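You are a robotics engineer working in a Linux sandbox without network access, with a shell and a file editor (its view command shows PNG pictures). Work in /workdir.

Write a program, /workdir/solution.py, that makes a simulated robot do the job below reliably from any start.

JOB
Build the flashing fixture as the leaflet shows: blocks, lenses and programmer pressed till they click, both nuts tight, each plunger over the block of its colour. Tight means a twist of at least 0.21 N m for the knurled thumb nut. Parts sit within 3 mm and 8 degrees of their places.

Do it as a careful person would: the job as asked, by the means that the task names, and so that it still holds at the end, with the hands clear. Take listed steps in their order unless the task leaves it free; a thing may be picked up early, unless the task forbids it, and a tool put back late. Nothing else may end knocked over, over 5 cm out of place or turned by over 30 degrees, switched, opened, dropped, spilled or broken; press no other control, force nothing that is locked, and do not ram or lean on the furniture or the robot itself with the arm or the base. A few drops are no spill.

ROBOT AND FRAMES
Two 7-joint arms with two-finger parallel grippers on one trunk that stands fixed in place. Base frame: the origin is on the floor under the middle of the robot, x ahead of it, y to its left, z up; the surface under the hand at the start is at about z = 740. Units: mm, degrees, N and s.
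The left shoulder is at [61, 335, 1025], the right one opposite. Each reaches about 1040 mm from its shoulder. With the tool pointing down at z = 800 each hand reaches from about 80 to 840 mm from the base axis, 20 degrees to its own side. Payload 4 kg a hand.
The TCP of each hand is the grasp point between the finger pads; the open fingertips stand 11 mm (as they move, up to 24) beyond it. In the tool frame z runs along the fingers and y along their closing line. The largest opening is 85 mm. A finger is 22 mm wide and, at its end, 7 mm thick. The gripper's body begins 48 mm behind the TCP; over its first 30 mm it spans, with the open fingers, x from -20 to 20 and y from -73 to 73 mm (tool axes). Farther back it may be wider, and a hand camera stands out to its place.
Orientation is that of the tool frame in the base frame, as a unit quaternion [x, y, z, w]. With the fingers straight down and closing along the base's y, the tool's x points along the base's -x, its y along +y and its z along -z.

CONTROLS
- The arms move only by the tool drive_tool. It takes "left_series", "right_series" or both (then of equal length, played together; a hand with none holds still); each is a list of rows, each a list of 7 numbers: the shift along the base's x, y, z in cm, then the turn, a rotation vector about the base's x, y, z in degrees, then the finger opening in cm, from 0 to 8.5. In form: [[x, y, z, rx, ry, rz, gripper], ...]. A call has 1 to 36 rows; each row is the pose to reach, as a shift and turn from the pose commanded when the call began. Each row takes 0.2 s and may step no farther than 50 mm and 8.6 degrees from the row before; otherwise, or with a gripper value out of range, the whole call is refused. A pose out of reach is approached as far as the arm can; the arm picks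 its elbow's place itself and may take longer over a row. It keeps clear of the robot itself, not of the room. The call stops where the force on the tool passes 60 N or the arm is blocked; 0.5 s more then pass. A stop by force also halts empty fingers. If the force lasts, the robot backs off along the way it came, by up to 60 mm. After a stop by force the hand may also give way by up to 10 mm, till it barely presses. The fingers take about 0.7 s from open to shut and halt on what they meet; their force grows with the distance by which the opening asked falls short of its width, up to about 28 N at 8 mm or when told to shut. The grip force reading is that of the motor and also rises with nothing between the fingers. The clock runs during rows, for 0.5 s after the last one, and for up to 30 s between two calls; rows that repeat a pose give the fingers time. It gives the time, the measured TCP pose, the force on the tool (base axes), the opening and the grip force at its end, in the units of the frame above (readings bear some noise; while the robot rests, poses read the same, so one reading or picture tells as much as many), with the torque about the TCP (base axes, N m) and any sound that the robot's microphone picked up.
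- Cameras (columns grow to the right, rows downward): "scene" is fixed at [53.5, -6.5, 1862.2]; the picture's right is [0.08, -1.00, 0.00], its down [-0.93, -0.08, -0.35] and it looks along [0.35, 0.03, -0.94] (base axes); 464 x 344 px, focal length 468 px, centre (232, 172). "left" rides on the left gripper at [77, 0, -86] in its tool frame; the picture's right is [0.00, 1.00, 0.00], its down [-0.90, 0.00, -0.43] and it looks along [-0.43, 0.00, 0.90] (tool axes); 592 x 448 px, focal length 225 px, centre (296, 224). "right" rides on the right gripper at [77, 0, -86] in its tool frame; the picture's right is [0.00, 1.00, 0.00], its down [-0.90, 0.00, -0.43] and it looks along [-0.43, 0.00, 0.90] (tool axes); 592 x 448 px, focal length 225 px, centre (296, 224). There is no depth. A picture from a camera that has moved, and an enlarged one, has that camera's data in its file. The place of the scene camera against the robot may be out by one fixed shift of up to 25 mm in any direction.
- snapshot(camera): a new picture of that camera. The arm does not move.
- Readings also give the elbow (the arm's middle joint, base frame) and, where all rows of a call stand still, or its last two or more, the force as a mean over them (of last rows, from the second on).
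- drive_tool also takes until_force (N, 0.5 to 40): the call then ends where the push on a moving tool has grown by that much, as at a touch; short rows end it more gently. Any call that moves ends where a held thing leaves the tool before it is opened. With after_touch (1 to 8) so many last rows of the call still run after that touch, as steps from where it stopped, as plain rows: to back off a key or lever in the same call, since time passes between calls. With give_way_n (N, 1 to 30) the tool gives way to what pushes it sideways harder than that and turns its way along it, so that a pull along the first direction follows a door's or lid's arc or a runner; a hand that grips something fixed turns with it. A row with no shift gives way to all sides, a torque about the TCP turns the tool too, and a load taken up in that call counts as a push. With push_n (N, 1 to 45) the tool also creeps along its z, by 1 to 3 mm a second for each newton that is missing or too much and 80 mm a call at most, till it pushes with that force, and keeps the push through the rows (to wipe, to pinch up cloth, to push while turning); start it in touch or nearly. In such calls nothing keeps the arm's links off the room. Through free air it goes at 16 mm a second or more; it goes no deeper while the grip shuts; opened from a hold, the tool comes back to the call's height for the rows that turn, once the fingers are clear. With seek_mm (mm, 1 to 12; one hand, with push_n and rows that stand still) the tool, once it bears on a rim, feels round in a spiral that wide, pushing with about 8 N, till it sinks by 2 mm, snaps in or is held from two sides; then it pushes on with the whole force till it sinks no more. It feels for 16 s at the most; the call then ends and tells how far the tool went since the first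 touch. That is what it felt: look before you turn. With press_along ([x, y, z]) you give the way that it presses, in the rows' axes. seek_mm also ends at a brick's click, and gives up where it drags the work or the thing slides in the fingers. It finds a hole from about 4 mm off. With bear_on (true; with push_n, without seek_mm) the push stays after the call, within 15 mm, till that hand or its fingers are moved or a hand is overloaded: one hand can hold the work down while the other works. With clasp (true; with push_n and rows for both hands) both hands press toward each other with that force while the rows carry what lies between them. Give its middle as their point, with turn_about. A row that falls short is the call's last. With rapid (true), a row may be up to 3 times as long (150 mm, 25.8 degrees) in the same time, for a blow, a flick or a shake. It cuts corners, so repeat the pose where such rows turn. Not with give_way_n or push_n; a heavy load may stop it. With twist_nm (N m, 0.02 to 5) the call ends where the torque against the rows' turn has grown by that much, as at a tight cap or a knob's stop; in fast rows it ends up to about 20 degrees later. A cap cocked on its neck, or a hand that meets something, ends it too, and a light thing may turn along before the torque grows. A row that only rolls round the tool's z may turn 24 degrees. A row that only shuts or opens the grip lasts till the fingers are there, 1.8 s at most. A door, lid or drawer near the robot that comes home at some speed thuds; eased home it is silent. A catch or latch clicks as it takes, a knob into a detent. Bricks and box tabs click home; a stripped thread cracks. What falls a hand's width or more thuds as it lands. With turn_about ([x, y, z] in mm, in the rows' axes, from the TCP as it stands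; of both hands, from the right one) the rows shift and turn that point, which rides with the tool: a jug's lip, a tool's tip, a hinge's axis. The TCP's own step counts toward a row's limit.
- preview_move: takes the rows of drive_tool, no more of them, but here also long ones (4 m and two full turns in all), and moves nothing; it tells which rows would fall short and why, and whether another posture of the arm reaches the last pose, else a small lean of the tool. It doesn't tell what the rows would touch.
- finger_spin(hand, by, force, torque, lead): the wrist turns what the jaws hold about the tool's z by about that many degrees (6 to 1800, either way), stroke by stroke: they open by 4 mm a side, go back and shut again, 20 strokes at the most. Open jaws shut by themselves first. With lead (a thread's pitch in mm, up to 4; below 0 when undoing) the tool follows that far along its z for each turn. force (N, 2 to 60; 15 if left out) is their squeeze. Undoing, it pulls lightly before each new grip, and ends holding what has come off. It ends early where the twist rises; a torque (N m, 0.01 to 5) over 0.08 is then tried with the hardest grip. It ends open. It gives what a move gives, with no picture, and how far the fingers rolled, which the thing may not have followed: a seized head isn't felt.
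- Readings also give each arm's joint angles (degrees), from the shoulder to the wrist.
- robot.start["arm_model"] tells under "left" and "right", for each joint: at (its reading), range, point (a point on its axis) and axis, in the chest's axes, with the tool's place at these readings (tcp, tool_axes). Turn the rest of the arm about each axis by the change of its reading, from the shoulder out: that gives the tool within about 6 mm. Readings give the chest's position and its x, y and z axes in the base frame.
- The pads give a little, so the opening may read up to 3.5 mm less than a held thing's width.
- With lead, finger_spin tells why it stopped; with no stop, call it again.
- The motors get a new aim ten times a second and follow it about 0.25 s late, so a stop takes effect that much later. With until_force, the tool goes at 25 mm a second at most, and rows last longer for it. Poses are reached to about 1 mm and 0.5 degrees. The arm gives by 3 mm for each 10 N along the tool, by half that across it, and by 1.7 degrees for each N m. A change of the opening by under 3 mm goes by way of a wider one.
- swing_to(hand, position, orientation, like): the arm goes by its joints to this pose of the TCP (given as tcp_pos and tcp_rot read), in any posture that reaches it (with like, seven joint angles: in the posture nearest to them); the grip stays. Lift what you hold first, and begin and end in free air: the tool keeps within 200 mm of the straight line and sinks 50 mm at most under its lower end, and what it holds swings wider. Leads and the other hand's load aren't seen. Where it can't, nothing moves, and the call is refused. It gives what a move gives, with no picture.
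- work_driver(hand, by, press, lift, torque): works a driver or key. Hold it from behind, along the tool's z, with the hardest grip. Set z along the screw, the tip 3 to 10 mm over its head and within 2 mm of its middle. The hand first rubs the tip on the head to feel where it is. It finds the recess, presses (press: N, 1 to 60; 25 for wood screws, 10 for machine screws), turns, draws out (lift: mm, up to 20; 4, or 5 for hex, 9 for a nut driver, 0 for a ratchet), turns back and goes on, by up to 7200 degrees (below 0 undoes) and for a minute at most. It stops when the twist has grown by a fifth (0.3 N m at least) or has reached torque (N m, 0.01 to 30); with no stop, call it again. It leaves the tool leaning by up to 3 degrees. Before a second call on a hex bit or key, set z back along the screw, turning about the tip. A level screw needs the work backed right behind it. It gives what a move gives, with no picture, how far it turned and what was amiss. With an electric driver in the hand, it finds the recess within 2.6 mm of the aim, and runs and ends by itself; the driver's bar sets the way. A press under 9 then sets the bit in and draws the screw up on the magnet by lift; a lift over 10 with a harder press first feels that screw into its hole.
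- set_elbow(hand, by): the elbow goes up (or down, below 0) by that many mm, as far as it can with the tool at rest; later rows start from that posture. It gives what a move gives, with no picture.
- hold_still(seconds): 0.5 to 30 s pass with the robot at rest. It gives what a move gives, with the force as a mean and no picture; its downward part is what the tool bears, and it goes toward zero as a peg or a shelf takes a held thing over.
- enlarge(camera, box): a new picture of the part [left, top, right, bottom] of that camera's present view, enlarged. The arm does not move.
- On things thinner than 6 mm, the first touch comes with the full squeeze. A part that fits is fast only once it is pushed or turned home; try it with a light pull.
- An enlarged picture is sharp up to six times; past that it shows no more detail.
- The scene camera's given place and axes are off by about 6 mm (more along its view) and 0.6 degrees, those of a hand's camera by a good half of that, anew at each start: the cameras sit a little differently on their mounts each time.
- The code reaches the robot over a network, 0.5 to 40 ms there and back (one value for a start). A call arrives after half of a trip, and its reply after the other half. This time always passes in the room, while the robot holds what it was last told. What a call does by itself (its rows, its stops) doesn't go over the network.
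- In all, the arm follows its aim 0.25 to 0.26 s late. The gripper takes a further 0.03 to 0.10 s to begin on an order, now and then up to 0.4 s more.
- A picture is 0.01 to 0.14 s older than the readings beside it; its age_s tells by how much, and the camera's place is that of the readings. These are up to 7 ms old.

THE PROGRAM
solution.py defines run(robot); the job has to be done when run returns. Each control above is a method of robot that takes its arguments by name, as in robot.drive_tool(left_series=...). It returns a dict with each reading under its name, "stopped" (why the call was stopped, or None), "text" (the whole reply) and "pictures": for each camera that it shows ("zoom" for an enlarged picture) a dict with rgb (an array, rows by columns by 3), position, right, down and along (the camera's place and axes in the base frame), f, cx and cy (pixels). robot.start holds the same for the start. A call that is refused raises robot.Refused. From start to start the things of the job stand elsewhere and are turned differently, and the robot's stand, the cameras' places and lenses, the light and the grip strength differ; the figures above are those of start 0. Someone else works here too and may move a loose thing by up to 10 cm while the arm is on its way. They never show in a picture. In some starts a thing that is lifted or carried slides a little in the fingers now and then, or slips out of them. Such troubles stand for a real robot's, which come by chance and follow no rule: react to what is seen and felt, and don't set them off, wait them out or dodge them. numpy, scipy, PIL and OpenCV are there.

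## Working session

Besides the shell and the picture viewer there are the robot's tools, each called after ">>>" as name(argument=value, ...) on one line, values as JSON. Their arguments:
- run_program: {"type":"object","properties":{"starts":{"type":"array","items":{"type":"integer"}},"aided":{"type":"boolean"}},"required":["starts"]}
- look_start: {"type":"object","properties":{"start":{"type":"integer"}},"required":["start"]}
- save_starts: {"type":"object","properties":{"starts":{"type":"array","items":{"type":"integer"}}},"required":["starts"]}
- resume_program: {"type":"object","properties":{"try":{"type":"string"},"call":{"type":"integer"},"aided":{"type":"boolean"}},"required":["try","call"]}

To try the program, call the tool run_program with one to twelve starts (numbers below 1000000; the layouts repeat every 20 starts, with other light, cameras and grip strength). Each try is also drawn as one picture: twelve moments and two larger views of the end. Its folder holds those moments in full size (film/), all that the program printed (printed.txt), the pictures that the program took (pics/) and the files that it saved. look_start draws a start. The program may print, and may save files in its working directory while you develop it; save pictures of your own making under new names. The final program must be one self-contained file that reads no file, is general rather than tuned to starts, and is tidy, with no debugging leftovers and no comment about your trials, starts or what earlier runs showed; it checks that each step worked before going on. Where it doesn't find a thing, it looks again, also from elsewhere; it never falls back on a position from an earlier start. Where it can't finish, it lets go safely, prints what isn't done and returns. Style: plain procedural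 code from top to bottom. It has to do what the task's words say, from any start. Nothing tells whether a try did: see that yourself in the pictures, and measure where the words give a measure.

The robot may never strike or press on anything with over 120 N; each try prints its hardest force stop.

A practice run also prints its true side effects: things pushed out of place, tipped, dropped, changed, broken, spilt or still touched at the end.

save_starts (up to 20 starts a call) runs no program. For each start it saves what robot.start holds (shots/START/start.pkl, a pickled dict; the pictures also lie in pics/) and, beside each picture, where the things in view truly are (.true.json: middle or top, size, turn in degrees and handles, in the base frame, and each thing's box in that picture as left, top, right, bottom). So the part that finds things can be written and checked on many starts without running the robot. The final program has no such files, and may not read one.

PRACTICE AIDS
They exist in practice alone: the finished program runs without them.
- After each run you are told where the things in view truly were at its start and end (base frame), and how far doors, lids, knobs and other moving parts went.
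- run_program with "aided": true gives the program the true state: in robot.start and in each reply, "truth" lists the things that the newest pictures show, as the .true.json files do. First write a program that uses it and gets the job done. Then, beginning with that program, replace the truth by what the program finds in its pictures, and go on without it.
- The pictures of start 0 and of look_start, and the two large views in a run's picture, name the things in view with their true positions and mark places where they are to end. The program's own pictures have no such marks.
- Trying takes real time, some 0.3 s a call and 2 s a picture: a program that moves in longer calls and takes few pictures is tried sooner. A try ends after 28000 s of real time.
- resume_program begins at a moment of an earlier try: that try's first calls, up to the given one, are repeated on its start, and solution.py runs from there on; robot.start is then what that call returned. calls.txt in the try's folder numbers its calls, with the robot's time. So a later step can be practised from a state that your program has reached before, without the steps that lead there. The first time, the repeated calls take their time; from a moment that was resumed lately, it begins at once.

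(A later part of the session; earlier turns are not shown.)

```bash
cd /workdir; cat src/d_arm.py
```

```text
# ---------------------------------------------------------------- the arms

HANDS = ("left", "right")
DOWN = turn(y=180)
MOUNT = shift(76.5, 0, -85.8) @ turn(y=-25.5) @ turn(z=90)
UPPER_ARM, FOREARM, WRIST = 421.0, 314.5, 309.5
GIVE = np.array([0.15, 0.15, 0.3])

robot_state = {}


def call(control, **arguments):
    reply = getattr(robot_state["robot"], control)(**arguments)
    if "left_tcp_pos" in reply:
        robot_state["reading"] = reply
        robot_state["heard"] += str(reply.get("heard", ""))
    return reply


def reading(hand, name):
    return np.array(robot_state["reading"][f"{hand}_{name}"], float)


def measured(hand):
    pose = shift(*reading(hand, "tcp_pos"))
    pose[:3, :3] = Rotation.from_quat(reading(hand, "tcp_rot")).as_matrix()
    return pose


def connect(robot):
    robot_state.update(robot=robot, reading=robot.start, heard="")
    things[:] = [dict(SHAPES[kind], kind=kind, paint=paint, pose=None, fitted=False, sure=False, places=[])
                 for kind, paint in KIT]
    for hand in HANDS:
        shoulder = np.add(robot.start["chest position"], robot.start["arm_model"][hand]["point"][0])
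        shoulder[2] = robot.start["chest position"][2] + robot.start["arm_model"][hand]["point"][1][2]
        camera = robot.start["pictures"][hand]
        robot_state[hand] = dict(aim=measured(hand), samples=1, gap=85.0, mount=MOUNT, shoulder=shoulder,
                                 lens=(camera["f"], np.array(camera["rgb"].shape[1::-1], float)),
                                 held=None, grip=None, failed=[])


def aim(hand):
    """The pose that the hand was last told to take."""
    return robot_state[hand]["aim"]


def forget_aim(hand):
    """Takes the aim from the readings; the hand stands off it by what the arm gives under the force."""
    pose = measured(hand)
    robot_state[hand].update(aim=pose @ shift(*-GIVE * (reading(hand, "force") @ pose[:3, :3])), samples=0)


def note_pose(hand):
    """Refines what is known of the aim by the pose of a hand that rests in free air."""
    arm = robot_state[hand]
    arm["samples"] = min(arm["samples"] + 1, 4)
    arm["aim"] = nudged(arm["aim"], between(arm["aim"], measured(hand)) / arm["samples"])


def rows_for(hand, poses, gap):
    steps = [between(aim(hand), pose) for pose in poses]
    return {f"{hand}_series": [[*map(float, step[:3] / 10), *map(float, step[3:]), float(gap) / 10] for step in steps]}


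def drive(hand, poses, gap=None, **options):
    """Plays the poses as rows, in as many calls as it takes; ends early where a call is stopped."""
    arm = robot_state[hand]
    arm["gap"] = arm["gap"] if gap is None else float(np.clip(gap, 0, 85))
    poses = list(poses)
    while True:
        count = 1
        while count < min(36, len(poses)) and np.linalg.norm(between(arm["aim"], poses[count])[3:]) < 165:
            count += 1
        reply = call("drive_tool", **rows_for(hand, poses[:count], arm["gap"]), **options)
        arm["aim"], poses = poses[count - 1], poses[count:]
        if reply["stopped"] or "out of reach" in reply["text"] or not arrived(hand, arm["aim"], 15):
            forget_aim(hand)
            return reply
        if not poses:
            return reply


def straight(start, end, step=40.0):
    whole = between(start, end)
    count = int(np.ceil(max(np.linalg.norm(whole[:3]) / step, np.linalg.norm(whole[3:]) / 7.5, 0.5)))
    return [nudged(start, whole * k / count) for k in range(1, count + 1)]


def move(hand, goal, step=40.0, gap=None, **options):
    return drive(hand, straight(aim(hand), goal, step), gap, **options)


def set_gap(hand, gap):
    return drive(hand, [aim(hand)] * 2, gap)


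def arrived(hand, goal, within):
    return np.abs(between(goal, measured(hand))).max() < within


def strain(hand, pose):
    """How near the arm comes to a joint's end in this pose, elbow up: 0 is at ease, over 1 too near."""
    x_axis, y_axis, z_axis = pose[:3, :3].T
    span = pose[:3, 3] - WRIST * z_axis - robot_state[hand]["shoulder"]
    length = np.linalg.norm(span)
    if not 255 < length < 733 or span[0] < 60:
        return 9.0
    elbow_axis = unit([-span[1], span[0], 0])
    along = (UPPER_ARM ** 2 - FOREARM ** 2 + length ** 2) / (2 * length)
    elbow = (along * span + np.sqrt(UPPER_ARM ** 2 - along ** 2) * np.cross(span, elbow_axis)) / length
    forearm = (span - elbow) / FOREARM
    wrist_axis = np.cross(forearm, z_axis)
    wrist_axis = unit(wrist_axis * np.sign(wrist_axis @ elbow_axis + 1e-9) + 0.03 * elbow_axis)
    roll = np.degrees(np.arctan2(wrist_axis @ x_axis, -wrist_axis @ y_axis))
    stoop = heading((elbow[2], elbow[:2] @ unit(span[:2])))
    return max(0.0, (length - 620) / 112, (340 - length) / 75, (22 - stoop) / 17, (angle(forearm, z_axis) - 85) / 28,
               (abs(roll) - 100) / 62, (angle(wrist_axis, elbow_axis) - 45) / 33)


def bearing(hand, point):
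    return heading(point - robot_state[hand]["shoulder"])


def lean_of(pose):
    """The rotation vector that takes a tool pointing down to this one's slant."""
    return unit(np.cross(-UP, pose[:3, 2])) * angle(-UP, pose[:3, 2])


def tool_pose(hand, point, roll=0.0, lean=(0.0, 0.0, 0.0)):
    """The tool at a point; with no roll, its camera is on the side away from the shoulder."""
    slant = turn(*lean)
    wrist = point + WRIST * slant[:3, 2]
    return shift(*point) @ slant @ turn(z=bearing(hand, wrist) + roll + 180) @ DOWN


def roll_of(hand, pose):
    unrolled = tool_pose(hand, pose[:3, 3], 0, lean_of(pose))
    return -heading(unrolled[:3, :3].T @ pose[:3, 0])


def glide(hand, start, end):
    """Poses along a straight line, turning the way that keeps the wrist off its stop."""
    ends = [np.array([*pose[:3, 3], roll_of(hand, pose), *lean_of(pose)]) for pose in (start, end)]
    count = len(straight(start, end))
    while True:
        blends = np.linspace(ends[0], ends[1], count + 1)
        poses = [tool_pose(hand, b[:3], b[3], b[4:]) for b in blends]
        sharpest = max(np.linalg.norm(between(a, b)[3:]) for a, b in zip(poses, poses[1:]))
        if sharpest < 8:
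            return poses[1:]
        count = max(count + 1, int(count * min(sharpest / 7.5, 3)))


def at_height(pose, z):
    return shift(z=z - pose[2, 3]) @ pose


def cloud(*ignore):
    """Points on everything that is known to stand on the table."""
    clouds = [apply(thing["pose"], thing["skin"]) for thing in things
              if thing["pose"] is not None and all(thing is not other for other in ignore)]
    return np.vstack(clouds + [np.zeros((0, 3))])


def clearance(solids, pose, points, enough=30.0):
    """The room between solids at a pose and the points or the table, as far as it matters."""
    solids = np.array(solids)
    slant = pose[2, :3]
    sideways = np.where(solids[:, 6], solids[:, 3] * np.hypot(*slant[:2]), solids[:, 3:5] @ np.abs(slant[:2]))
    room = min(enough, (pose[2, 3] + solids[:, :3] @ slant - sideways - solids[:, 5] * abs(slant[2])).min() - TABLE)
    local = apply(inverse(pose), points)
    low, high = solids[:, :3] - solids[:, 3:6] - enough, solids[:, :3] + solids[:, 3:6] + enough
    local = local[((local > low.min(0)) & (local < high.max(0))).all(1)]
    for solid, a, b in zip(solids, low, high):
        near = local[((local > a) & (local < b)).all(1)]
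        if len(near):
            room = min(room, distance_to([solid], near).min())
    return room


def hand_room(hand, pose, points, gap=None, enough=30.0):
    """The room round a hand and what it holds."""
    arm = robot_state[hand]
    gap = reading(hand, "finger_gap") if gap is None else gap
    room = clearance(finger_solids(float(gap)) + WRIST_SOLIDS, pose, points, enough)
    if arm["held"]:
        room = min(room, clearance(arm["held"]["solids"], pose @ arm["grip"], points, enough))
    return room


def ways_between(hand, start, goal):
    """Corners for a way from one pose to another: low and direct ones first, then ones by a pose drawn at random."""
    low, high = sorted((start[2, 3], goal[2, 3]))
    for z in [high] + [z for z in TABLE + np.array([100, 140, 185, 230, 290, 350]) if z > low + 15]:
        yield [at_height(start, z), at_height(goal, z)]
        if z < high:
            yield [at_height(pose, max(z, pose[2, 3])) for pose in (start, goal)]
    chance = np.random.default_rng(0)
    for _ in range(400):
        point = (start[:3, 3] + goal[:3, 3]) / 2 + chance.normal(0, 130, 3)
        hub = tool_pose(hand, np.array([*point[:2], TABLE + chance.uniform(130, 330)]), chance.uniform(-70, 70))
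        yield [shift(z=chance.uniform(0, max(hub[2, 3] - start[2, 3], 0))) @ start, hub,
               shift(z=chance.uniform(0, max(hub[2, 3] - goal[2, 3], 0))) @ goal]


def route(hand, goal):
    """The poses of a free way to the goal that the arm can follow. None if there is none."""
    start = aim(hand)
    points = cloud(robot_state[hand]["held"])
    allowed = max(1.0, strain(hand, start), strain(hand, goal)) + 0.08
    needed = min(20.0, hand_room(hand, start, points) - 2, hand_room(hand, goal, points) - 2)
    for corners in ways_between(hand, start, goal):
        if any(strain(hand, corner) > allowed for corner in corners):
            continue
        poses, last = [], start
        for corner in corners + [goal]:
            if np.abs(between(last, corner)).max() > 0.01:
                poses += poses[-1:] + glide(hand, last, corner)
                last = corner
        if all(strain(hand, p) < allowed for p in poses) and all(hand_room(hand, p, points) > needed for p in poses):
            return poses + [goal]
    return None


def raise_elbow(hand):
    """Brings the elbow back up where it has swung aside."""
    shoulder = robot_state[hand]["shoulder"]
    span = unit(aim(hand)[:3, 3] - WRIST * aim(hand)[:3, 2] - shoulder)
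    elbow = reading(hand, "elbow") - shoulder
    if angle(elbow - span * (elbow @ span), UP - span * span[2]) > 30:
        call("set_elbow", hand=hand, by=200)
        forget_aim(hand)


def park_pose(hand):
    shoulder = robot_state[hand]["shoulder"]
    return tool_pose(hand, shoulder + (260, 390 * np.sign(shoulder[1]), 50))


def ease_posture(hand):
    """Gives an arm that fell short its usual posture again; if its shoulder has turned over, high above the table."""
    joints, park = reading(hand, "joint angles"), park_pose(hand)
    if joints[1] > 0 and abs(joints[0]) < 130:
        call("set_elbow", hand=hand, by=200)
    elif not move(hand, at_height(aim(hand), TABLE + 360))["stopped"]:
        call("swing_to", hand=hand, position=park[:3, 3].tolist(), like=[-56, 23, 0, 75, 0, 80, 0],
             orientation=Rotation.from_matrix(park[:3, :3]).as_quat().tolist())
    forget_aim(hand)


def travel(hand, goal, gap=None):
    """Takes a hand to the goal through free air, the other hand out of its way. True if it got there."""
    other = HANDS[hand == "left"]
    if apart(aim(other), park_pose(other)) > 30:
        drive(other, route(other, park_pose(other)) or straight(aim(other), aim(other)))
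    for _ in range(3):
        poses = route(hand, goal)
        if poses is None or drive(hand, poses, gap)["stopped"]:
            log("TRAVEL", hand, poses is None, aim(hand)[:3, 3], goal[:3, 3]) #DEV
            return False
        if arrived(hand, goal, 8):
            raise_elbow(hand)
            return True
        log("SHORT", hand, reading(hand, "joint angles"), goal[:3, 3]) #DEV
        ease_posture(hand)
    return False


# ---------------------------------------------------------------- taking pictures

def take_picture(hand, points, margin=0.0):
    """A picture from the hand's camera, enlarged to show these points and a margin in mm round them."""
    tool, (focal_length, full) = measured(hand), robot_state[hand]["lens"]
    view = dict(eye=tool @ robot_state[hand]["mount"], f=focal_length, centre=full / 2)
    pixels = np.clip(project(view, np.atleast_2d(points)), 0, full)
    pad = margin * scale_at(view, np.atleast_2d(points).mean(0))
    size = full * np.clip(((np.ptp(pixels, axis=0) + 2 * pad) / full).max(), 1 / 6, 0.99)
    corner = np.clip((pixels.min(0) + pixels.max(0) - size) / 2, 0, full - size)
    zoom = call("enlarge", camera=hand, box=[*map(float, corner), *map(float, corner + size)])["pictures"]["zoom"]
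    axes = Rotation.from_matrix(np.array([zoom["right"], zoom["down"], zoom["along"]]).T).as_matrix()
    tool[:3, :3] = axes @ MOUNT[:3, :3].T
    picture = dict(hand=hand, tool=tool, f=zoom["f"], centre=np.array([zoom["cx"], zoom["cy"]]) - 0.5,
                   rgb=np.ascontiguousarray(zoom["rgb"], np.uint8), gap=float(reading(hand, "finger_gap")))
    return develop(picture)


def develop(picture):
    """Adds what the fitting needs: the camera's pose, a smoothed image and its grain."""
    image = cv2.GaussianBlur(picture["rgb"].astype(np.float32), (0, 0), 0.9)
    picture.update(eye=picture["tool"] @ robot_state[picture["hand"]]["mount"], image=image, copies={},
                   grain=2 * float(np.median(np.linalg.norm(image[:, 2:] - image[:, :-2], axis=2))))
    return picture


def settle(hand):
    call("hold_still", seconds=0.5)
    note_pose(hand)


def view_pose(hand, target, distance, roll, lean):
    """The tool's pose that puts its camera at a distance from the target, looking along the tool's z."""
    pose = tool_pose(hand, target, roll, lean)
    for _ in range(3):
        point = target - pose[:3, :3] @ (MOUNT[:3, 3] + (0, 0, distance))
        pose = tool_pose(hand, point, roll, lean)
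    return pose


def look_down(hand, target, distance, half_size, square=False):
    """A picture of the table round the target, from as nearly overhead as the hand can get; or None.

    If square, the picture's sides run along the table's.
    """
    points, outward = cloud(robot_state[hand]["held"]), turn(z=bearing(hand, target))[:3, 1]
    views = []
    for slant in (0, 10, 20, -8, -16, -25) if square else (0, 10, 20, 30, 42, -8, -16, -25):
        for roll in [-bearing(hand, target)] if square else range(-120, 121, 30):
            pose = view_pose(hand, target, distance, roll, -slant * outward)
            if strain(hand, pose) < 0.85:
                views.append((abs(slant) / 10 + strain(hand, pose) + abs(roll - roll_of(hand, aim(hand))) / 150, pose))
    free = (pose for _, pose in sorted(views, key=lambda view: view[0]) if hand_room(hand, pose, points) > 22)
    for _, pose in zip(range(3), free):
        if travel(hand, pose):
            settle(hand)
            corners = np.array([(i, j, 0) for i in (-1, 1) for j in (-1, 1)]) * (0.72 * half_size, half_size, 0)
            return take_picture(hand, target + corners @ pose[:3, :3].T)
    return None


def look_round(hand, target, distance, margin, count, subject=None):
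    """Pictures of a place, one from overhead and the others from the slants that differ most."""
    points, outward = cloud(robot_state[hand]["held"]), turn(z=bearing(hand, target))[:3, :3]
    poses = [view_pose(hand, target, distance, roll, outward @ (x, y, 0))
             for x in (-25, 0, 25) for y in (-32, -12, 0, 18) for roll in (-60, 0, 60)]
    poses = [pose for pose in poses if strain(hand, pose) < 0.85 and hand_room(hand, pose, points) > 22
             and in_sight(apply(pose, MOUNT[:3, 3]), target[None] + 6 * UP, subject)[0]]
    pictures = []
    while poses and len(pictures) < count:
        worth = [min([angle(pose[:3, 2], seen["tool"][:3, 2]) + count / 12 * angle(pose[:3, 1], seen["tool"][:3, 1])
                      for seen in pictures] or [-angle(pose[:3, 2], -UP)]) - 12 * strain(hand, pose)
                 - np.linalg.norm(between(aim(hand), pose)[3:]) / 5 for pose in poses]
        if travel(hand, poses.pop(int(np.argmax(worth)))):
            settle(hand)
            pictures.append(take_picture(hand, target, margin))
    return pictures
```

```bash
cd /workdir; cat src/e_planning.py src/e_search.py
```

```text
# ---------------------------------------------------------------- planning how to take and set a part

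HOVER = 65.0


def twins(thing, pose):
    """The poses in which a thing is just as it is in this one."""
    if not thing["period"]:
        pose = pose @ turn(z=heading(pose[2, :2]))
    poses = [pose @ turn(z=yaw) for yaw in range(0, 360, thing["period"] or 15)]
    if thing.get("flips") and angle(pose[:3, 2], UP) > 30:
        poses += [twin @ shift(z=2 * thing["middle"][2]) @ turn(x=180) for twin in poses]
    return poses


def grips(thing):
    """Ways to hold a thing, in families of like slant.

    Each is a cost, the thing's pose in the tool's frame, and its width between the fingers.
    """
    families = []
    for rank, (yaw, width, low, high) in enumerate(thing["holds"]):
        band, tip, fingers = np.outer(np.linspace(low, high, 41), UP), fingertip_reach(width), finger_solids(width + 1)
        for pitch in (0, *(sign * slant for slant in (12, 24, 35, 45, 55, 67, 79, 90, 112, 135) for sign in (-1, 1))):
            ways = []
            for price, aside, bite in ((0, 0, 6), (1.5, -6.5, 6), (1.5, 6.5, 6)) + ((2, 0, 3),) * (abs(pitch) > 50):
                for height in np.arange(high + 2, max(low + 1, high - 14), -1.5):
                    grip = inverse(shift(z=height) @ turn(z=yaw) @ DOWN @ turn(y=pitch) @ shift(aside, 0, bite - tip))
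                    touching = apply(grip, band)
                    contact = (high - low) * ((np.abs(touching[:, 0]) < 10.5) & (touching[:, 2] < tip)).mean()
                    if contact > 4 and distance_to(fingers, apply(grip, thing["skin"])).min() > 0:
                        ways.append((rank + price + 12 / contact + abs(touching[20, 0]) / 30, grip, width))
            families += [sorted(ways, key=lambda way: way[0])] if ways else []
    return families


def effort_of(hand, pose, rise):
    """The cost of working in this pose and above it; infinite where the arm cannot."""
    lean = angle(pose[:3, 2], -UP)
    if lean > 60 or abs(pose[2, 1]) > 0.55:
        return np.inf
    effort = max(strain(hand, pose), strain(hand, shift(z=rise) @ pose))
    if effort > 0.97:
        return np.inf
    failures = sum(0.5 + (np.abs(between(pose, failed)).max() < 20)
                   for failed in robot_state[hand]["failed"] if apart(pose, failed) < 30)
    return 2 * effort ** 3 + lean / 50 + 4 * abs(pose[2, 1]) + abs(roll_of(hand, pose)) / 300 + failures


def squeeze_of(pose, width, gap, points, least):
    """The cost of the lack of room for the hand in this pose, with the fingers shut on a width and opened.

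    It is infinite where the fingers have less than the least room.
    """
    fingers = finger_solids(width) + finger_solids(gap)[1:]
    at_fingers = clearance(fingers, pose, points[0], 1.5)
    at_wrist = clearance(WRIST_SOLIDS, pose, points[1], 8) if at_fingers > least else 0
    if at_wrist < 3:
        return np.inf
    on_the_way = clearance(fingers, shift(z=4.5) @ pose, points[0], 5)
    return 4 * max(0.0, 0.9 - at_fingers) + max(0.0, 7 - at_wrist) + 5 / max(on_the_way, 0.1) - 1


def nearby(points, pose):
    """The points that the fingers may meet at a thing in this pose, and those that the wrist may."""
    distance = np.linalg.norm(points[:, :2] - pose[:2, 3], axis=1)
    return points[distance < 125], points[(distance < 360) & (points[:, 2] > TABLE + 12)]


def stances(hand, poses, grip, rise):
    """Those of a thing's poses in which the arm can work with this grip, with their costs, cheapest first."""
    efforts = [(effort_of(hand, pose @ inverse(grip), rise), pose) for pose in poses]
    return sorted([effort for effort in efforts if effort[0] < np.inf], key=lambda effort: effort[0])


def best_stance(efforts, grip, width, points, choices, least, limit):
    """The cheapest of the stances below the limit, with room for the hand.

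    Each choice is a cost, a height above the pose and an opening; the last needs the least room.
    Gives the cost, the thing's pose, the height and the opening.
    """
    best = (limit, None, 0.0, 0.0)
    for effort, pose in efforts:
        for cost, height, gap in choices[::-1] if effort < best[0] else ():
            total = effort + cost + squeeze_of(shift(z=height) @ pose @ inverse(grip), width, gap, points, least)
            if total == np.inf:
                break
            best = (total, pose, height, gap) if total < best[0] else best
    return best


def plan_move(thing, start, seat, hands=HANDS, limit=8.0):
    """The best way for one hand to take a thing from its start to a seat, or None."""
    points = cloud(thing)
    at_start, at_seat = nearby(points, start), nearby(points, seat["pose"])
    starts, ends = twins(thing, start), twins(thing, seat["pose"])
    options = []
    for family in grips(thing):
        cost, grip, _ = family[0]
        for hand in hands if seat["way"] != "screw" or grip[2, 2] < -0.999 else ():
            takes = stances(hand, starts, grip, HOVER)
            puts = stances(hand, ends, grip, seat["depth"] + 15) if takes else []
            if puts:
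                options.append((cost + takes[0][0] + puts[0][0], hand, family, takes, puts))
    plan = None
    for _, hand, family, takes, puts in sorted(options, key=lambda option: option[0]):
        for cost, grip, width in family:
            if cost + takes[0][0] + puts[0][0] > limit - (0.5 if plan else 0):
                break
            if seat["way"] == "screw" and abs(grip[0, 3]) > 0.1:
                continue
            openings = [(price, 0.0, width + extra) for price, extra in ((0, 16), (0.4, 10), (1.2, 6), (2, 4))]
            heights = [-1.5] if seat["way"] == "click" else np.arange(0, seat["slide"] + 1, 3.0)
            releases = [(abs(height) / 20, height, width + 7) for height in heights]
            take, begin, _, gap = best_stance(takes, grip, width, at_start, openings, 0.1, limit - cost - puts[0][0])
            if begin is not None:
                put, end, height, _ = best_stance(puts, grip, width, at_seat, releases, 0.9, limit - cost - take)
                if end is not None:
                    limit = cost + take + put
                    plan = dict(cost=limit, hand=hand, grip=grip, width=width, gap=gap, start=begin, end=end,
                                release=height, seat=seat)
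    return plan


def free_spots(thing, count=4):
    """Roomy places on the table or the trays, within both arms' reach if it may be."""
    points = cloud(thing)
    points = points[points[:, 2] > TABLE + 5, :2]
    near = max(min(apply(other["pose"], other["skin"])[:, 0].min() for other in things[:3]) + 30, 330)
    spots = np.array([(x, y) for x in np.arange(near, 720, 20) for y in range(-400, 500, 20)])
    room = cKDTree(points).query(spots)[0] - np.linalg.norm(thing["skin"][:, :2] - thing["middle"][:2], axis=1).max()
    worth = np.minimum(room, 60) - np.linalg.norm(spots - (450, 0), axis=1) / 12 - 1000 * (room < 20)
    chosen = []
    for _ in range(count):
        best = spots[np.argmax(worth)]
        chosen += [np.array([*best, *ground(np.array([[*best, TABLE + 5]]), thing)])] if worth.max() > -500 else []
        worth[np.linalg.norm(spots - best, axis=1) < 110] = -1000
    return chosen


def lying(thing, spot, slant, yaw):
    """The pose in which a thing rests on a spot with this slant."""
    pose = turn(z=yaw) @ slant @ shift(*-thing["middle"])
    return shift(*spot) @ shift(z=-apply(pose, thing["skin"])[:, 2].min()) @ pose


def resting_place(pose):
    return dict(pose=pose, depth=20, slide=0, way="rest")


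def plan_relay(thing, start, seat):
    """A move to a free spot from where the thing can be taken to its seat or, failing that, be righted; or None."""
    spots = free_spots(thing)
    for rank, (*tilt, period) in enumerate(thing["rests"]):
        slant = turn(*tilt)
        if rank and not 60 < tilt_of(slant) < min(100, tilt_of(start) - 45):
            continue
        for spot in spots:
            plans = []
            for yaw in (180, 120, -120, 60, -60, 0) if tilt_of(slant) else (90,):
                pose = lying(thing, spot, slant, yaw)
                onward = dict(cost=0) if rank else plan_move(thing, pose, seat, limit=7)
                first = onward and plan_move(thing, start, resting_place(pose), limit=14)
                plans += [dict(first, cost=onward["cost"] + first["cost"] / 2)] if first else []
            if plans:
                return min(plans, key=lambda plan: plan["cost"])
    return None


# ---------------------------------------------------------------- looking for things

def thing_of(kind):
    return next(thing for thing in things if thing["kind"] == kind)


def name_of(thing):
    return f"{thing['paint']} {thing['kind']}" if thing["kind"] in ("block", "lens", "plunger") else thing["kind"]


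def loose_parts():
    """The parts that are neither fitted nor in a hand."""
    return [thing for thing in things if "holds" in thing and not thing["fitted"]
            and all(robot_state[hand]["held"] is not thing for hand in HANDS)]


def hands_for(place):
    """The hands, the one that reaches a place more easily first; a busy one last."""
    return sorted(HANDS, key=lambda hand: abs(np.linalg.norm(place[:2] - robot_state[hand]["shoulder"][:2]) - 480)
                  + np.linalg.norm(place - aim(hand)[:3, 3]) / 4 + 500 * bool(robot_state[hand]["held"]))


def lose(thing, places):
    """Notes that a thing is no longer where it was, and where to look for it first."""
    log("LOSE", name_of(thing), np.round(places), truth_error(thing, shift(*places[0]))) #DEV
    thing.update(pose=None, fitted=False, sure=False, places=list(places))


def overview(offset=0):
    """Pictures of the whole table from high up."""
    pictures = []
    for hand, side in zip(HANDS, (1, -1)):
        for x, y in ((360, 450), (360, 150), (620, 150), (620, 450), (860, 450), (860, 150)):
            pictures.append(look_down(hand, np.array([x - offset, side * (y + offset), TABLE]), 440, 250, square=True))
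    return [picture for picture in pictures if picture]


def update_from(pictures):
    """Gives up the loose parts that the pictures don't show in their places, and looks in them for all lost ones."""
    for thing in loose_parts():
        if thing["pose"] is not None and max(support(thing, thing["pose"], picture)[1] for picture in pictures) > 0.85:
            views = showing(pictures, thing, thing["pose"])
            if rating(thing, settle_on(thing, thing["pose"], views), views) < 0.25:
                lose(thing, [middle_of(thing)])
    lost = [thing for thing in loose_parts() if thing["pose"] is None]
    for thing in lost:
        if "surround" in thing:
            find_large(thing, pictures, 0.45)
    for any_way in (False, True):
        find_small([thing for thing in lost if "surround" not in thing], pictures, any_way)
    for thing in lost:
        thing["sure"] = False


def inspect(thing, place):
    """Looks closely at a place, from two sides, for a thing that may lie there any way up. True if it does."""
    pictures = []
    for hand in hands_for(place):
        if len(pictures) < 2:
            pictures += look_round(hand, place, 190 + thing["radius"], 40 + thing["radius"], 2, thing)
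    if not pictures:
        return thing["pose"] is not None
    thing["pose"] = None
    if "surround" in thing:
        find_large(thing, pictures, 0.45)
    else:
        find_small([thing], pictures, True, thing["paint"])
    log("INSPECT", name_of(thing), len(pictures), thing["pose"] is not None and (thing["score"], tilt_of(thing["pose"]), truth_error(thing, thing["pose"]))) #DEV
    return thing["pose"] is not None


def look_about(place, half_size):
    """A picture of the table round a place, by whichever hand gets there, in a list."""
    for hand in hands_for(place):
        picture = look_down(hand, np.array([*place[:2], TABLE]), 350, half_size)
        if picture:
            return [picture]
    return []


def rounds(thing, pictures):
    """Pictures to look for a thing in: those given, new ones round its last places, then ones of the whole table."""
    places = thing["places"] if thing["pose"] is None else [middle_of(thing)]
    yield pictures
    for place in places:
        yield look_about(place, 160 + thing["radius"])
    yield overview(40)


def leads(thing, pictures):
    """The places where a thing seems to be, the likeliest first."""
    for views in rounds(thing, pictures):
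        if thing["pose"] is None and views:
            update_from(views)
        if thing["pose"] is not None:
            yield middle_of(thing)
        yield from unexplained(thing, views)[:3]


def search(thing, pictures=()):
    """Makes sure of a thing's pose, by a close look at each place where it seems to be."""
    score, pose = 0.0, None
    for place in leads(thing, pictures):
        if inspect(thing, place) and thing["score"] > score:
            score, pose = thing["score"], thing["pose"]
        thing["pose"] = None
        if score > (0.62 if thing["paint"] == "white" else 0):
            break
    thing.update(pose=pose, sure=pose is not None, places=[])
    log("SEARCH", name_of(thing), thing["sure"]) #DEV


def survey():
    """Finds all things on the table and calibrates the hand cameras on the base. True if the parts are all there."""
    for hand in HANDS:
        move(hand, at_height(aim(hand), TABLE + 340))
    base, pictures = thing_of("base"), []
    for offset in (0, 70):
        pictures += overview(offset)
        for hand in HANDS:
            robot_state[hand]["grey"] = table_grey([picture for picture in pictures if picture["hand"] == hand])
        find_large(thing_of("leaflet"), pictures, 0.15)
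        find_large(base, pictures, 0.3)
        if base["pose"] is not None:
            break
    else:
        return False
    deck = apply(base["pose"], DECK * UP)
    calibrate(base, pictures + [view for hand in HANDS[::-1] for view in look_round(hand, deck, 270, 100, 4, base)])
    log("CAL", [between(MOUNT, robot_state[hand]["mount"]) for hand in HANDS], truth_error(base, base["pose"])) #DEV
    for kind, least in (("plate", 0.4), ("bar", 0.4), ("rack tray", 0.3), ("rail tray", 0.3), ("leaflet", 0.15)):
        find_large(thing_of(kind), pictures, least)
    log("LARGE", [round(thing.get("score", 0), 2) for thing in things[:6]]) #DEV
    find_table(pictures)
    find_small([thing for thing in loose_parts() if "surround" not in thing], pictures)
    log("SMALL", [(name_of(thing), round(thing.get("score", 0), 2)) for thing in loose_parts() if not thing["sure"]]) #DEV
    for thing in loose_parts():
        if thing["pose"] is None:
            search(thing, pictures)
    return all(thing["pose"] is not None for thing in loose_parts())
```

```bash
cd /workdir; cat src/f_work.py
```

```text
# ---------------------------------------------------------------- taking parts

def nearest_twin(thing, pose, like):
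    """The twin of a pose that is turned most like another."""
    if pose[:3, 2] @ like[:3, 2] < 0 and thing.get("flips"):
        pose = pose @ shift(z=2 * thing["middle"][2]) @ turn(x=180)
    yaw = heading(pose[:3, :3].T @ like[:3, 0] + np.cross(pose[:3, :3].T @ like[:3, 1], UP))
    return pose @ turn(z=thing["period"] * round(yaw / thing["period"]) if thing["period"] else yaw)


def look_at(hand, thing, pose, margin):
    settle(hand)
    return take_picture(hand, apply(pose, thing["skin"]), margin)


def height_over(hand, pose):
    return measured(hand)[2, 3] - pose[2, 3]


def lower(hand, goal, force, step=5.0):
    """Moves the hand down to the goal till it feels a push. Gives how far above the goal it stays."""
    samples = robot_state[hand]["samples"]
    if "row's line" in str(move(hand, goal, step, until_force=force)["stopped"]):
        robot_state[hand].update(aim=at_height(goal, measured(hand)[2, 3]), samples=min(samples, 1))
    return height_over(hand, goal)


def rise(hand, height):
    move(hand, shift(z=height) @ aim(hand), 20)


def gripping(hand, width):
    return -4 < reading(hand, "finger_gap") - width < 2.5


def give_up_held(hand):
    """Notes that the hand's thing has fallen, somewhere between where it was taken and here."""
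    arm = robot_state[hand]
    here = apply(measured(hand) @ arm["grip"], arm["held"]["middle"])
    lose(arm["held"], [here, (arm["taken"] + here) / 2, arm["taken"]][:1 + 2 * (np.linalg.norm(here - arm["taken"]) > 130)])
    arm.update(held=None, grip=None)
    set_gap(hand, arm["width"] + 7)
    rise(hand, max(0, TABLE + 150 - aim(hand)[2, 3]))


def holding(hand):
    """Whether the fingers still have their thing."""
    if robot_state[hand]["held"] and not gripping(hand, robot_state[hand]["width"]):
        give_up_held(hand)
    return bool(robot_state[hand]["held"])


def pose_below(hand, thing):
    """Where a new picture shows a thing to be that the hand is about to take; None if it is gone."""
    was = thing["pose"]
    picture = look_at(hand, thing, was, 25)
    poses = [grounded(thing, fit(thing, guess, [picture], (4, 4, 0.2, 0.3, 0.3, 10), (2.5, 1.5, 1.0, 0.6))[0])
             for guess in (was, slide(thing, was, picture, 12)[1])]
    pose = max(poses, key=lambda pose: rating(thing, pose, [picture]))
    log("PICK", name_of(thing), between(was, pose), rating(thing, pose, [picture]), truth_error(thing, pose)) #DEV
    return pose if rating(thing, pose, [picture]) > 0.42 else None


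def grasp(hand, thing, start, plan):
    """Shuts the fingers on a thing and sees how it lies between them. True if it lies as it should."""
    set_gap(hand, 0)
    if not gripping(hand, plan["width"]):
        return False
    picture = look_at(hand, thing, start, 9)
    tool = picture["tool"]
    grip = nudged(plan["grip"], between(plan["grip"], inverse(tool) @ start) * (1, 0, 1, 0, 1, 0))
    pose = fit(thing, tool @ grip, [picture], (2, 2, 0.1, 0.1, 0.1, 0.1), (2.5, 1.5, 0.8, 0.5, 0.4))[0]
    borne = support(thing, pose, picture)[0]
    log("GRIP", name_of(thing), between(grip, inverse(tool) @ pose), borne) #DEV
    if borne < 0.42 or apart(pose, tool @ grip) > 3:
        return False
    robot_state[hand].update(held=thing, grip=inverse(tool) @ pose, width=plan["width"], borne=borne, taken=middle_of(thing))
    return True


def take(thing, plan):
    """Grasps a thing as planned. True if it is in the hand."""
    hand, failed = plan["hand"], robot_state[plan["hand"]]["failed"]
    goal = plan["start"] @ inverse(plan["grip"])
    if not travel(hand, shift(z=HOVER) @ goal, plan["gap"]):
        failed.append(goal)
        return False
    was, pose = middle_of(thing), pose_below(hand, thing)
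    if pose is None:
        failed.append(goal)
        lose(thing, [was])
        return False
    thing["pose"] = pose
    start = nearest_twin(thing, pose, plan["start"])
    if np.linalg.norm(middle_of(thing) - was) > 4 or np.abs(between(plan["start"], start)[3:]).max() > 8:
        return False
    if lower(hand, start @ inverse(plan["grip"]), 6) < 3 and grasp(hand, thing, start, plan):
        thing["pose"] = None
        return True
    failed.append(goal)
    set_gap(hand, plan["gap"])
    rise(hand, HOVER)
    lose(thing, [was])
    return False


def lift(hand):
    """Lifts the thing just grasped clear of all round it. True if it is still in the hand."""
    thing, pose, points = robot_state[hand]["held"], measured(hand) @ robot_state[hand]["grip"], cloud()
    heights = [z for z in np.arange(HOVER, 130, 15) if clearance(thing["solids"], shift(z=z) @ pose, points) > 5]
    rise(hand, min(heights, default=HOVER))
    return holding(hand)


def look_in_hand(hand):
    """Checks how the thing lies in the hand, and follows it where it has slid."""
    arm = robot_state[hand]
    thing, grip = arm["held"], arm["grip"]
    picture = look_at(hand, thing, measured(hand) @ grip, 12)
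    tool = picture["tool"]
    pose = fit(thing, tool @ grip, [picture], (0.02, 0.5, 3, 0.1, 0.1, 0.1), (1.5, 0.8, 0.5, 0.4), tool[:3, :3])[0]
    borne = support(thing, pose, picture)[0]
    log("HAND", name_of(thing), between(grip, inverse(tool) @ pose)[:3], borne, truth_error(thing, tool @ grip)) #DEV
    if np.linalg.norm(between(tool @ grip, pose)[:3]) < 1.0 and borne > 0.8 * arm["borne"]:
        return
    results = []
    for guess in (shift(x, 0, z) @ grip for x in (0, -4, 4) for z in range(-9, 10, 3)):
        pose = fit(thing, tool @ guess, [picture], (1, 0.5, 3, 0.1, 2, 0.1), (2.5, 1.5, 0.8, 0.5, 0.4), tool[:3, :3])[0]
        change = between(grip, inverse(tool) @ pose)
        results.append((support(thing, pose, picture)[0] - np.square(change[[0, 2, 4]] / (16, 50, 30)).sum(), change))
    score, change = max(results, key=lambda result: result[0])
    log("SLID", change, score, truth_error(thing, tool @ nudged(grip, change))) #DEV
    if score > max(borne - 0.05, 0.35):
        arm.update(grip=nudged(grip, change), borne=score)


def loosen(hand):
    """Takes the load off the fingers and opens them a little."""
    drive(hand, [at_height(aim(hand), measured(hand)[2, 3])] * 3, robot_state[hand]["width"] + 7)


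def let_go(hand):
    """Leaves the held thing where it is and draws the hand up."""
    arm = robot_state[hand]
    arm["held"]["pose"] = measured(hand) @ arm["grip"]
    arm.update(held=None, grip=None)
    loosen(hand)
    rise(hand, HOVER)


def set_down(hand, pose):
    """Carries the held thing to a free place and leaves it there in this pose."""
    arm = robot_state[hand]
    thing = arm["held"]
    there = travel(hand, shift(z=30) @ pose @ inverse(arm["grip"]))
    if holding(hand) and there:
        look_in_hand(hand)
        goal = pose @ inverse(arm["grip"])
        if lower(hand, shift(z=7) @ goal, 5) < 2:
            lower(hand, shift(z=-5) @ goal, 3, 1.0)
        if holding(hand) and height_over(hand, goal) < 8:
            let_go(hand)
            thing.update(pose=pose, sure=False)


def put_back(hand, start):
    """Sets the held thing down as it lay when it was taken: on a free spot, or else in its old place."""
    thing, slant = robot_state[hand]["held"], shift(*-start[:3, 3]) @ start
    for pose in [lying(thing, spot, slant, 0) for spot in free_spots(thing)] + [start]:
        goal = pose @ inverse(robot_state[hand]["grip"])
        if effort_of(hand, goal, 30) < np.inf or pose is start:
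            set_down(hand, pose)
        if not robot_state[hand]["held"]:
            return


# ---------------------------------------------------------------- fitting parts

STROKE = 82.0
LEAD = 1.25
TWISTS = (0.32, 0.24)


def seats():
    """The places of the parts in the leaflet's order.

    Each lies on a host; a part goes depth mm into it, and may slide the last slide mm by itself.
    """
    table = [("block", colour, "base", (x, 0, DECK), 6, 0, "click") for colour, x in SOCKETS.items()]
    table += [("programmer", "orange", "base", (*HEADER, DECK + 0.8), 6.5, 0, "click")]
    table += [("lens", colour, "base", (*LAMPS[colour], DECK + 3), 10, 0, "click") for colour in ("red", "green")]
    table += [("bush", "brass", "base", (x, 0, DECK), 92, 21, "slide") for x in POSTS]
    table += [("plate", "orange", "base", (0, 0, DECK + 16), 76, 0, "slide")]
    table += [("ring", "white", "plate", (x, 0, 1.3), 6.7, 0, "slide") for x in SOCKETS.values()]
    table += [("sleeve", "dark", "base", (x, 0, DECK + 24), 68, 9, "slide") for x in POSTS]
    table += [("bar", "bright", "base", (0, 0, DECK + 64), 28, 0, "slide")]
    table += [("nut", "white", "base", (x, 0, DECK + 74), 18, 0, "screw") for x in POSTS]
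    table += [("plunger", colour, "bar", (x, 0, 10), 38, 15, "slide") for colour, x in SOCKETS.items()]
    return [dict(kind=kind, paint=paint, host=thing_of(host), place=shift(*place), depth=depth, slide=slide, way=way)
            for kind, paint, host, place, depth, slide, way in table]


def move_base(pose):
    """Gives the base a new pose; what is fitted goes along with it."""
    base = thing_of("base")
    for thing in things:
        if thing["fitted"]:
            thing["pose"] = pose @ inverse(base["pose"]) @ thing["pose"]
    base["pose"] = pose


def find_base():
    """Finds the base again after it has been moved."""
    base = thing_of("base")
    found = dict(base, pose=None)
    was, base["pose"] = base["pose"], None
    find_large(found, look_about(was[:3, 3], 280), 0.35)
    base["pose"] = was
    log("BASE", found["pose"] is not None and between(was, found["pose"])) #DEV
    if found["pose"] is not None:
        move_base(nearest_twin(dict(period=180), found["pose"], was))


def look_at_seat(hand, seat):
    """Measures anew where the base and the seat's host stand. False if the base is not where it was."""
    base, host = thing_of("base"), seat["host"]
    picture = take_picture(hand, seat["pose"][:3, 3] + np.outer((0, seat["depth"]), UP), 70 if host is base and seat["place"][0, 3] else 125)
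    pose = fit(base, base["pose"], [picture], (1.5, 1.5, 0.1, 0.03, 0.03, 0.5), (4, 2.5, 1.5, 0.8, 0.5))[0]
    log("HOST", between(base["pose"], pose)[[0, 1, 5]], support(base, pose, picture), truth_error(base, pose)) #DEV
    if support(base, pose, picture)[0] < 0.35:
        return False
    move_base(pose)
    if host is not base:
        pose = fit(host, host["pose"], [picture], (0.4, 0.4, 0.1, 0.03, 0.03, 0.2), (1.0, 0.7, 0.5))[0]
        log("HOST2", between(host["pose"], pose)[[0, 1, 5]], support(host, pose, picture), truth_error(host, pose)) #DEV
        if support(host, pose, picture)[0] > 0.45 and apart(pose, host["pose"]) < 1.2:
            host["pose"] = pose
    seat["pose"] = host["pose"] @ seat["place"]
    return True


def clear_height(hand, pose, lowest):
    """The least height above a pose at which no post hides the held thing from the camera."""
    arm, base = robot_state[hand], thing_of("base")
    for height in np.arange(lowest, lowest + 100, 15):
        local = inverse(base["pose"]) @ shift(z=height) @ pose
        eye = (local @ inverse(arm["grip"]) @ arm["mount"])[:3, 3]
        posts = [rod(16, 0, 120, x) for x in POSTS if abs(x - local[0, 3]) > 20 and arm["held"]["radius"] < 60]
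        if not posts or not hidden_by(posts, eye, apply(local, arm["held"]["skin"])).any():
            break
    return height


def feel_for_hole(hand, goal, force):
    """Feels round for the hole with a part that is caught on its rim. Gives the goal below where the hand ends."""
    reply = drive(hand, [aim(hand)] * 2, push_n=force, seek_mm=3, press_along=[0, 0, -1])
    forget_aim(hand)
    log("SEEK", between(goal, measured(hand)), reading(hand, "force"), reply["stopped"]) #DEV
    return shift(*(measured(hand)[:2, 3] - goal[:2, 3])) @ goal


def slide_in(hand, goal, depth, lowest, enough):
    """Feeds a part in gently, down to the lowest height above its seat. True if it gets low enough."""
    last = np.inf
    for _ in range(6):
        entry = max(depth - 8, lowest)
        if height_over(hand, goal) < entry + 2 or lower(hand, shift(z=entry) @ goal, 7, 1.0) < 2:
            if entry > lowest or height_over(hand, goal) > enough:
                lower(hand, shift(z=lowest) @ goal, 8, 2.5)
        above = height_over(hand, goal)
        log("FEED", above, reading(hand, "force")) #DEV
        if above < enough or not gripping(hand, robot_state[hand]["width"]):
            break
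        if last - above < 1:
            goal = feel_for_hole(hand, goal, 5)
        else:
            goal = shift(*GIVE * (1, 1, 0) * reading(hand, "force")) @ goal
        last = above
    return height_over(hand, goal) < enough


def clicked():
    return robot_state["heard"].rfind("snap") > robot_state["heard"].rfind("pop")


def press_in(hand, goal, depth):
    """Presses a part down till it clicks, at need with the fingers set higher on it. True if it clicked."""
    arm, raised = robot_state[hand], False
    for force in (12, 16, 16, 20):
        lower(hand, shift(z=-2 - force / 3.3) @ at_height(goal, min(goal[2, 3], aim(hand)[2, 3])), force, 1.0)
        log("PRESS", force, height_over(hand, goal), robot_state["heard"]) #DEV
        if clicked() or not gripping(hand, arm["width"]):
            break
        if height_over(hand, goal) > depth - 2.5:
            goal = feel_for_hole(hand, goal, 10)
        elif force > 12 and not raised:
            pose, raised = measured(hand) @ arm["grip"], True
            loosen(hand)
            move(hand, shift(z=2.5) @ aim(hand))
            set_gap(hand, 0)
            goal, arm["grip"] = goal @ arm["grip"] @ inverse(pose) @ measured(hand), inverse(measured(hand)) @ pose
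            log("RAISED", between(turn(), arm["grip"])) #DEV
    return clicked()


def roll_to(hand, point, roll, step, lead=0.0, **options):
    """Rolls the upright tool at a point to an angle, in rows of step degrees, along a thread with this lead."""
    start = roll_of(hand, aim(hand))
    rolls = np.linspace(start, roll, 2 + int(abs(roll - start) / step))
    return drive(hand, [tool_pose(hand, point + lead * (r - start) / 360 * UP, r) for r in rolls], **options)


def regrip(hand, point):
    """Opens the fingers, rolls them back for a new stroke, and shuts them. True if they have the nut."""
    set_gap(hand, robot_state[hand]["width"] + 9)
    roll_to(hand, point, STROKE, 23.5)
    set_gap(hand, 0)
    return gripping(hand, robot_state[hand]["width"])


def spin_tight(hand, seat):
    """Spins the nut on its thread down, stroke by stroke, and twists it tight. True if the wrist felt the twist."""
    arm = robot_state[hand]
    nut = measured(hand) @ arm["grip"]
    point = np.array([*(nut[:2, 3] + seat["pose"][:2, 3]) / 2, measured(hand)[2, 3]])
    lowest = point[2] - nut[2, 3] + seat["pose"][2, 3] + 1.5
    for stroke in range(24):
        if stroke and not regrip(hand, point):
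            return False
        stopped = roll_to(hand, point, -STROKE, 23.5, LEAD, twist_nm=0.13)["stopped"]
        point[2] = max(point[2] - LEAD * 2 * STROKE / 360, lowest)
        for twist in TWISTS if stopped else ():
            if regrip(hand, point) and "torque" in str(roll_to(hand, point, STROKE - 66, 2, twist_nm=twist)["stopped"]):
                log("TIGHT", stroke, twist, reading(hand, "grip_force"), STROKE - roll_of(hand, aim(hand))) #DEV
                probe(hand, point, seat) #DEV
                return True
            log("SLIP", stroke, twist, reading(hand, "grip_force")) #DEV
    return False


def pose_in_seat(hand, thing, seat):
    """The pose in which a new picture shows a part to be in or over its seat; None if it isn't there."""
    picture = look_at(hand, thing, seat["pose"], 15 + seat["slide"])
    poses = [fit(thing, shift(z=z) @ seat["pose"], [picture], (0.4, 0.4, 1.5, 0.3, 0.3, 1))[0]
             for z in np.arange(0, min(seat["depth"] + 3, 40), 3)]
    scores = [support(thing, pose, picture)[0] for pose in poses]
    pose = poses[np.argmax(np.add(scores, 0.1 * (np.arange(len(poses)) == 0)))]
    log("END", name_of(thing), between(seat["pose"], pose)[:3], np.array(scores), truth_error(thing, pose)) #DEV
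    return pose if max(scores) > 0.45 else None


def is_seated(pose, seat):
    return pose is not None and np.linalg.norm(pose[:3, 3] - seat["pose"][:3, 3]) < 2.5 and tilt_of(pose) < 5


def follow_seat(hand, seat):
    """Measures the seat anew from where the hand hovers over it; if the base has been moved, the hand goes along."""
    if not look_at_seat(hand, seat):
        hover = inverse(seat["pose"]) @ aim(hand)
        rise(hand, max(0, TABLE + 200 - aim(hand)[2, 3]))
        find_base()
        seat["pose"] = seat["host"]["pose"] @ seat["place"]
        if travel(hand, seat["pose"] @ hover):
            settle(hand)
            look_at_seat(hand, seat)


def feed_in(plan):
    """Carries the held part to its seat and feeds it in. True if it is in."""
    hand, seat, end = plan["hand"], plan["seat"], plan["end"]
    arm, depth = robot_state[hand], seat["depth"]
    for _ in range(4):
        there = travel(hand, shift(z=clear_height(hand, end, depth + 14)) @ end @ inverse(arm["grip"]))
        if not holding(hand) or not there:
            return False
        look_in_hand(hand)
        follow_seat(hand, seat)
        if not holding(hand):
            return False
        end = nearest_twin(arm["held"], seat["pose"], end)
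        goal = end @ inverse(arm["grip"])
        if apart(goal, aim(hand)) > 15:
            continue
        move(hand, at_height(goal, aim(hand)[2, 3]), 10)
        if arm["samples"] < 4:
            settle(hand)
        lower(hand, shift(z=depth + 5) @ goal, 6)
        if not holding(hand):
            return False
        log("ENTER", between(shift(z=depth + 5) @ goal, measured(hand))) #DEV
        robot_state["heard"] = ""
        if seat["way"] == "click":
            inside = press_in(hand, goal, depth)
        elif seat["way"] == "screw":
            inside = slide_in(hand, goal, depth, 5, 11.5)
        else:
            inside = slide_in(hand, goal, depth, plan["release"] or -1.5, plan["release"] + min(6, depth - 3))
        log("HOME", inside, between(goal, measured(hand)), reading(hand, "force")) #DEV
        if not holding(hand) or inside:
            return bool(arm["held"])
        move(hand, at_height(aim(hand), goal[2, 3] + depth + 14), 10)
    return False


def make_fast(hand, thing, seat):
    """Tightens the held part in its seat if it is a nut, lets go, and checks it. True if it is fitted."""
    tight = seat["way"] != "screw" or spin_tight(hand, seat)
    let_go(hand)
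    pose = pose_in_seat(hand, thing, seat)
    if not is_seated(pose, seat):
        follow_seat(hand, seat)
        pose = pose_in_seat(hand, thing, seat)
    fitted = clicked() if seat["way"] == "click" else tight and is_seated(pose, seat)
    if fitted:
        thing.update(pose=at_height(pose, seat["pose"][2, 3]) if is_seated(pose, seat) else seat["pose"], fitted=True)
    elif pose is None:
        lose(thing, [seat["pose"][:3, 3]])
    else:
        thing.update(pose=pose, sure=True)
    return fitted


def choose(seat):
    """The part to fetch next for a seat, and the plan for it; None and None if there is none."""
    wanted = [thing for thing in loose_parts() if (thing["kind"], thing["paint"]) == (seat["kind"], seat["paint"])]
    for thing in wanted + loose_parts():
        if not thing["sure"] and (thing["places"] or any(thing is other for other in wanted)):
            search(thing)
    seat["pose"] = seat["host"]["pose"] @ seat["place"]
    wanted = [thing for thing in wanted if thing["pose"] is not None]
    there = [thing for thing in wanted if apart(thing["pose"], seat["pose"]) < 10]
    for forgiving in (False, True):
        if forgiving:
            forget_failures()
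        for plan_for in (plan_move,) if there and seat["way"] == "screw" else (plan_move, plan_relay):
            plans = [(thing, plan_for(thing, thing["pose"], seat)) for thing in there or wanted]
            if any(plan for _, plan in plans):
                return min((pair for pair in plans if pair[1]), key=lambda pair: pair[1]["cost"])
    return None, None


def forget_failures():
    for hand in HANDS:
        robot_state[hand]["failed"] = []


def assemble(seat):
    """Brings a part to its seat. True if it is fitted."""
    forget_failures()
    for _ in range(12):
        thing, plan = choose(seat)
        if plan is None:
            return False
        hand, start = plan["hand"], plan["start"]
        log("JOB", name_of(thing), plan["seat"]["way"], hand, round(plan["cost"], 1), plan["release"], between(turn(), plan["grip"])) #DEV
        on_thread = seat["way"] == "screw" and apart(start, seat["pose"]) < 3 and start[2, 3] < seat["pose"][2, 3] + 11
        if not take(thing, plan) or not (on_thread or lift(hand)):
            continue
        if plan["seat"] is not seat:
            set_down(hand, plan["end"])
        elif not (on_thread or feed_in(plan)):
            robot_state[hand]["failed"].append(plan["end"] @ inverse(plan["grip"]))
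        elif make_fast(hand, thing, seat):
            return True
        if holding(hand):
            put_back(hand, start)
        if holding(hand):
            return False
    return False


# ---------------------------------------------------------------- the job

def withdraw():
    """Lowers whatever is still held till it rests, lets go of it, and takes both hands away from the work."""
    for hand in HANDS:
        if holding(hand):
            lower(hand, at_height(aim(hand), TABLE), 4)
            let_go(hand)
    for hand in HANDS:
        travel(hand, park_pose(hand))


def run(robot):
    connect(robot)
    to_do = seats()
    try:
        if survey():
            dump_state(len(to_do)) #DEV
            while to_do and assemble(to_do[0]):
                to_do.pop(0)
                dump_state(len(to_do)) #DEV
    except robot.Refused as refusal:
        print("The robot refused a call:", refusal)
    withdraw()
    print("Not done: " + ", ".join(map(name_of, to_do)) if to_do else "The fixture is built.")
```

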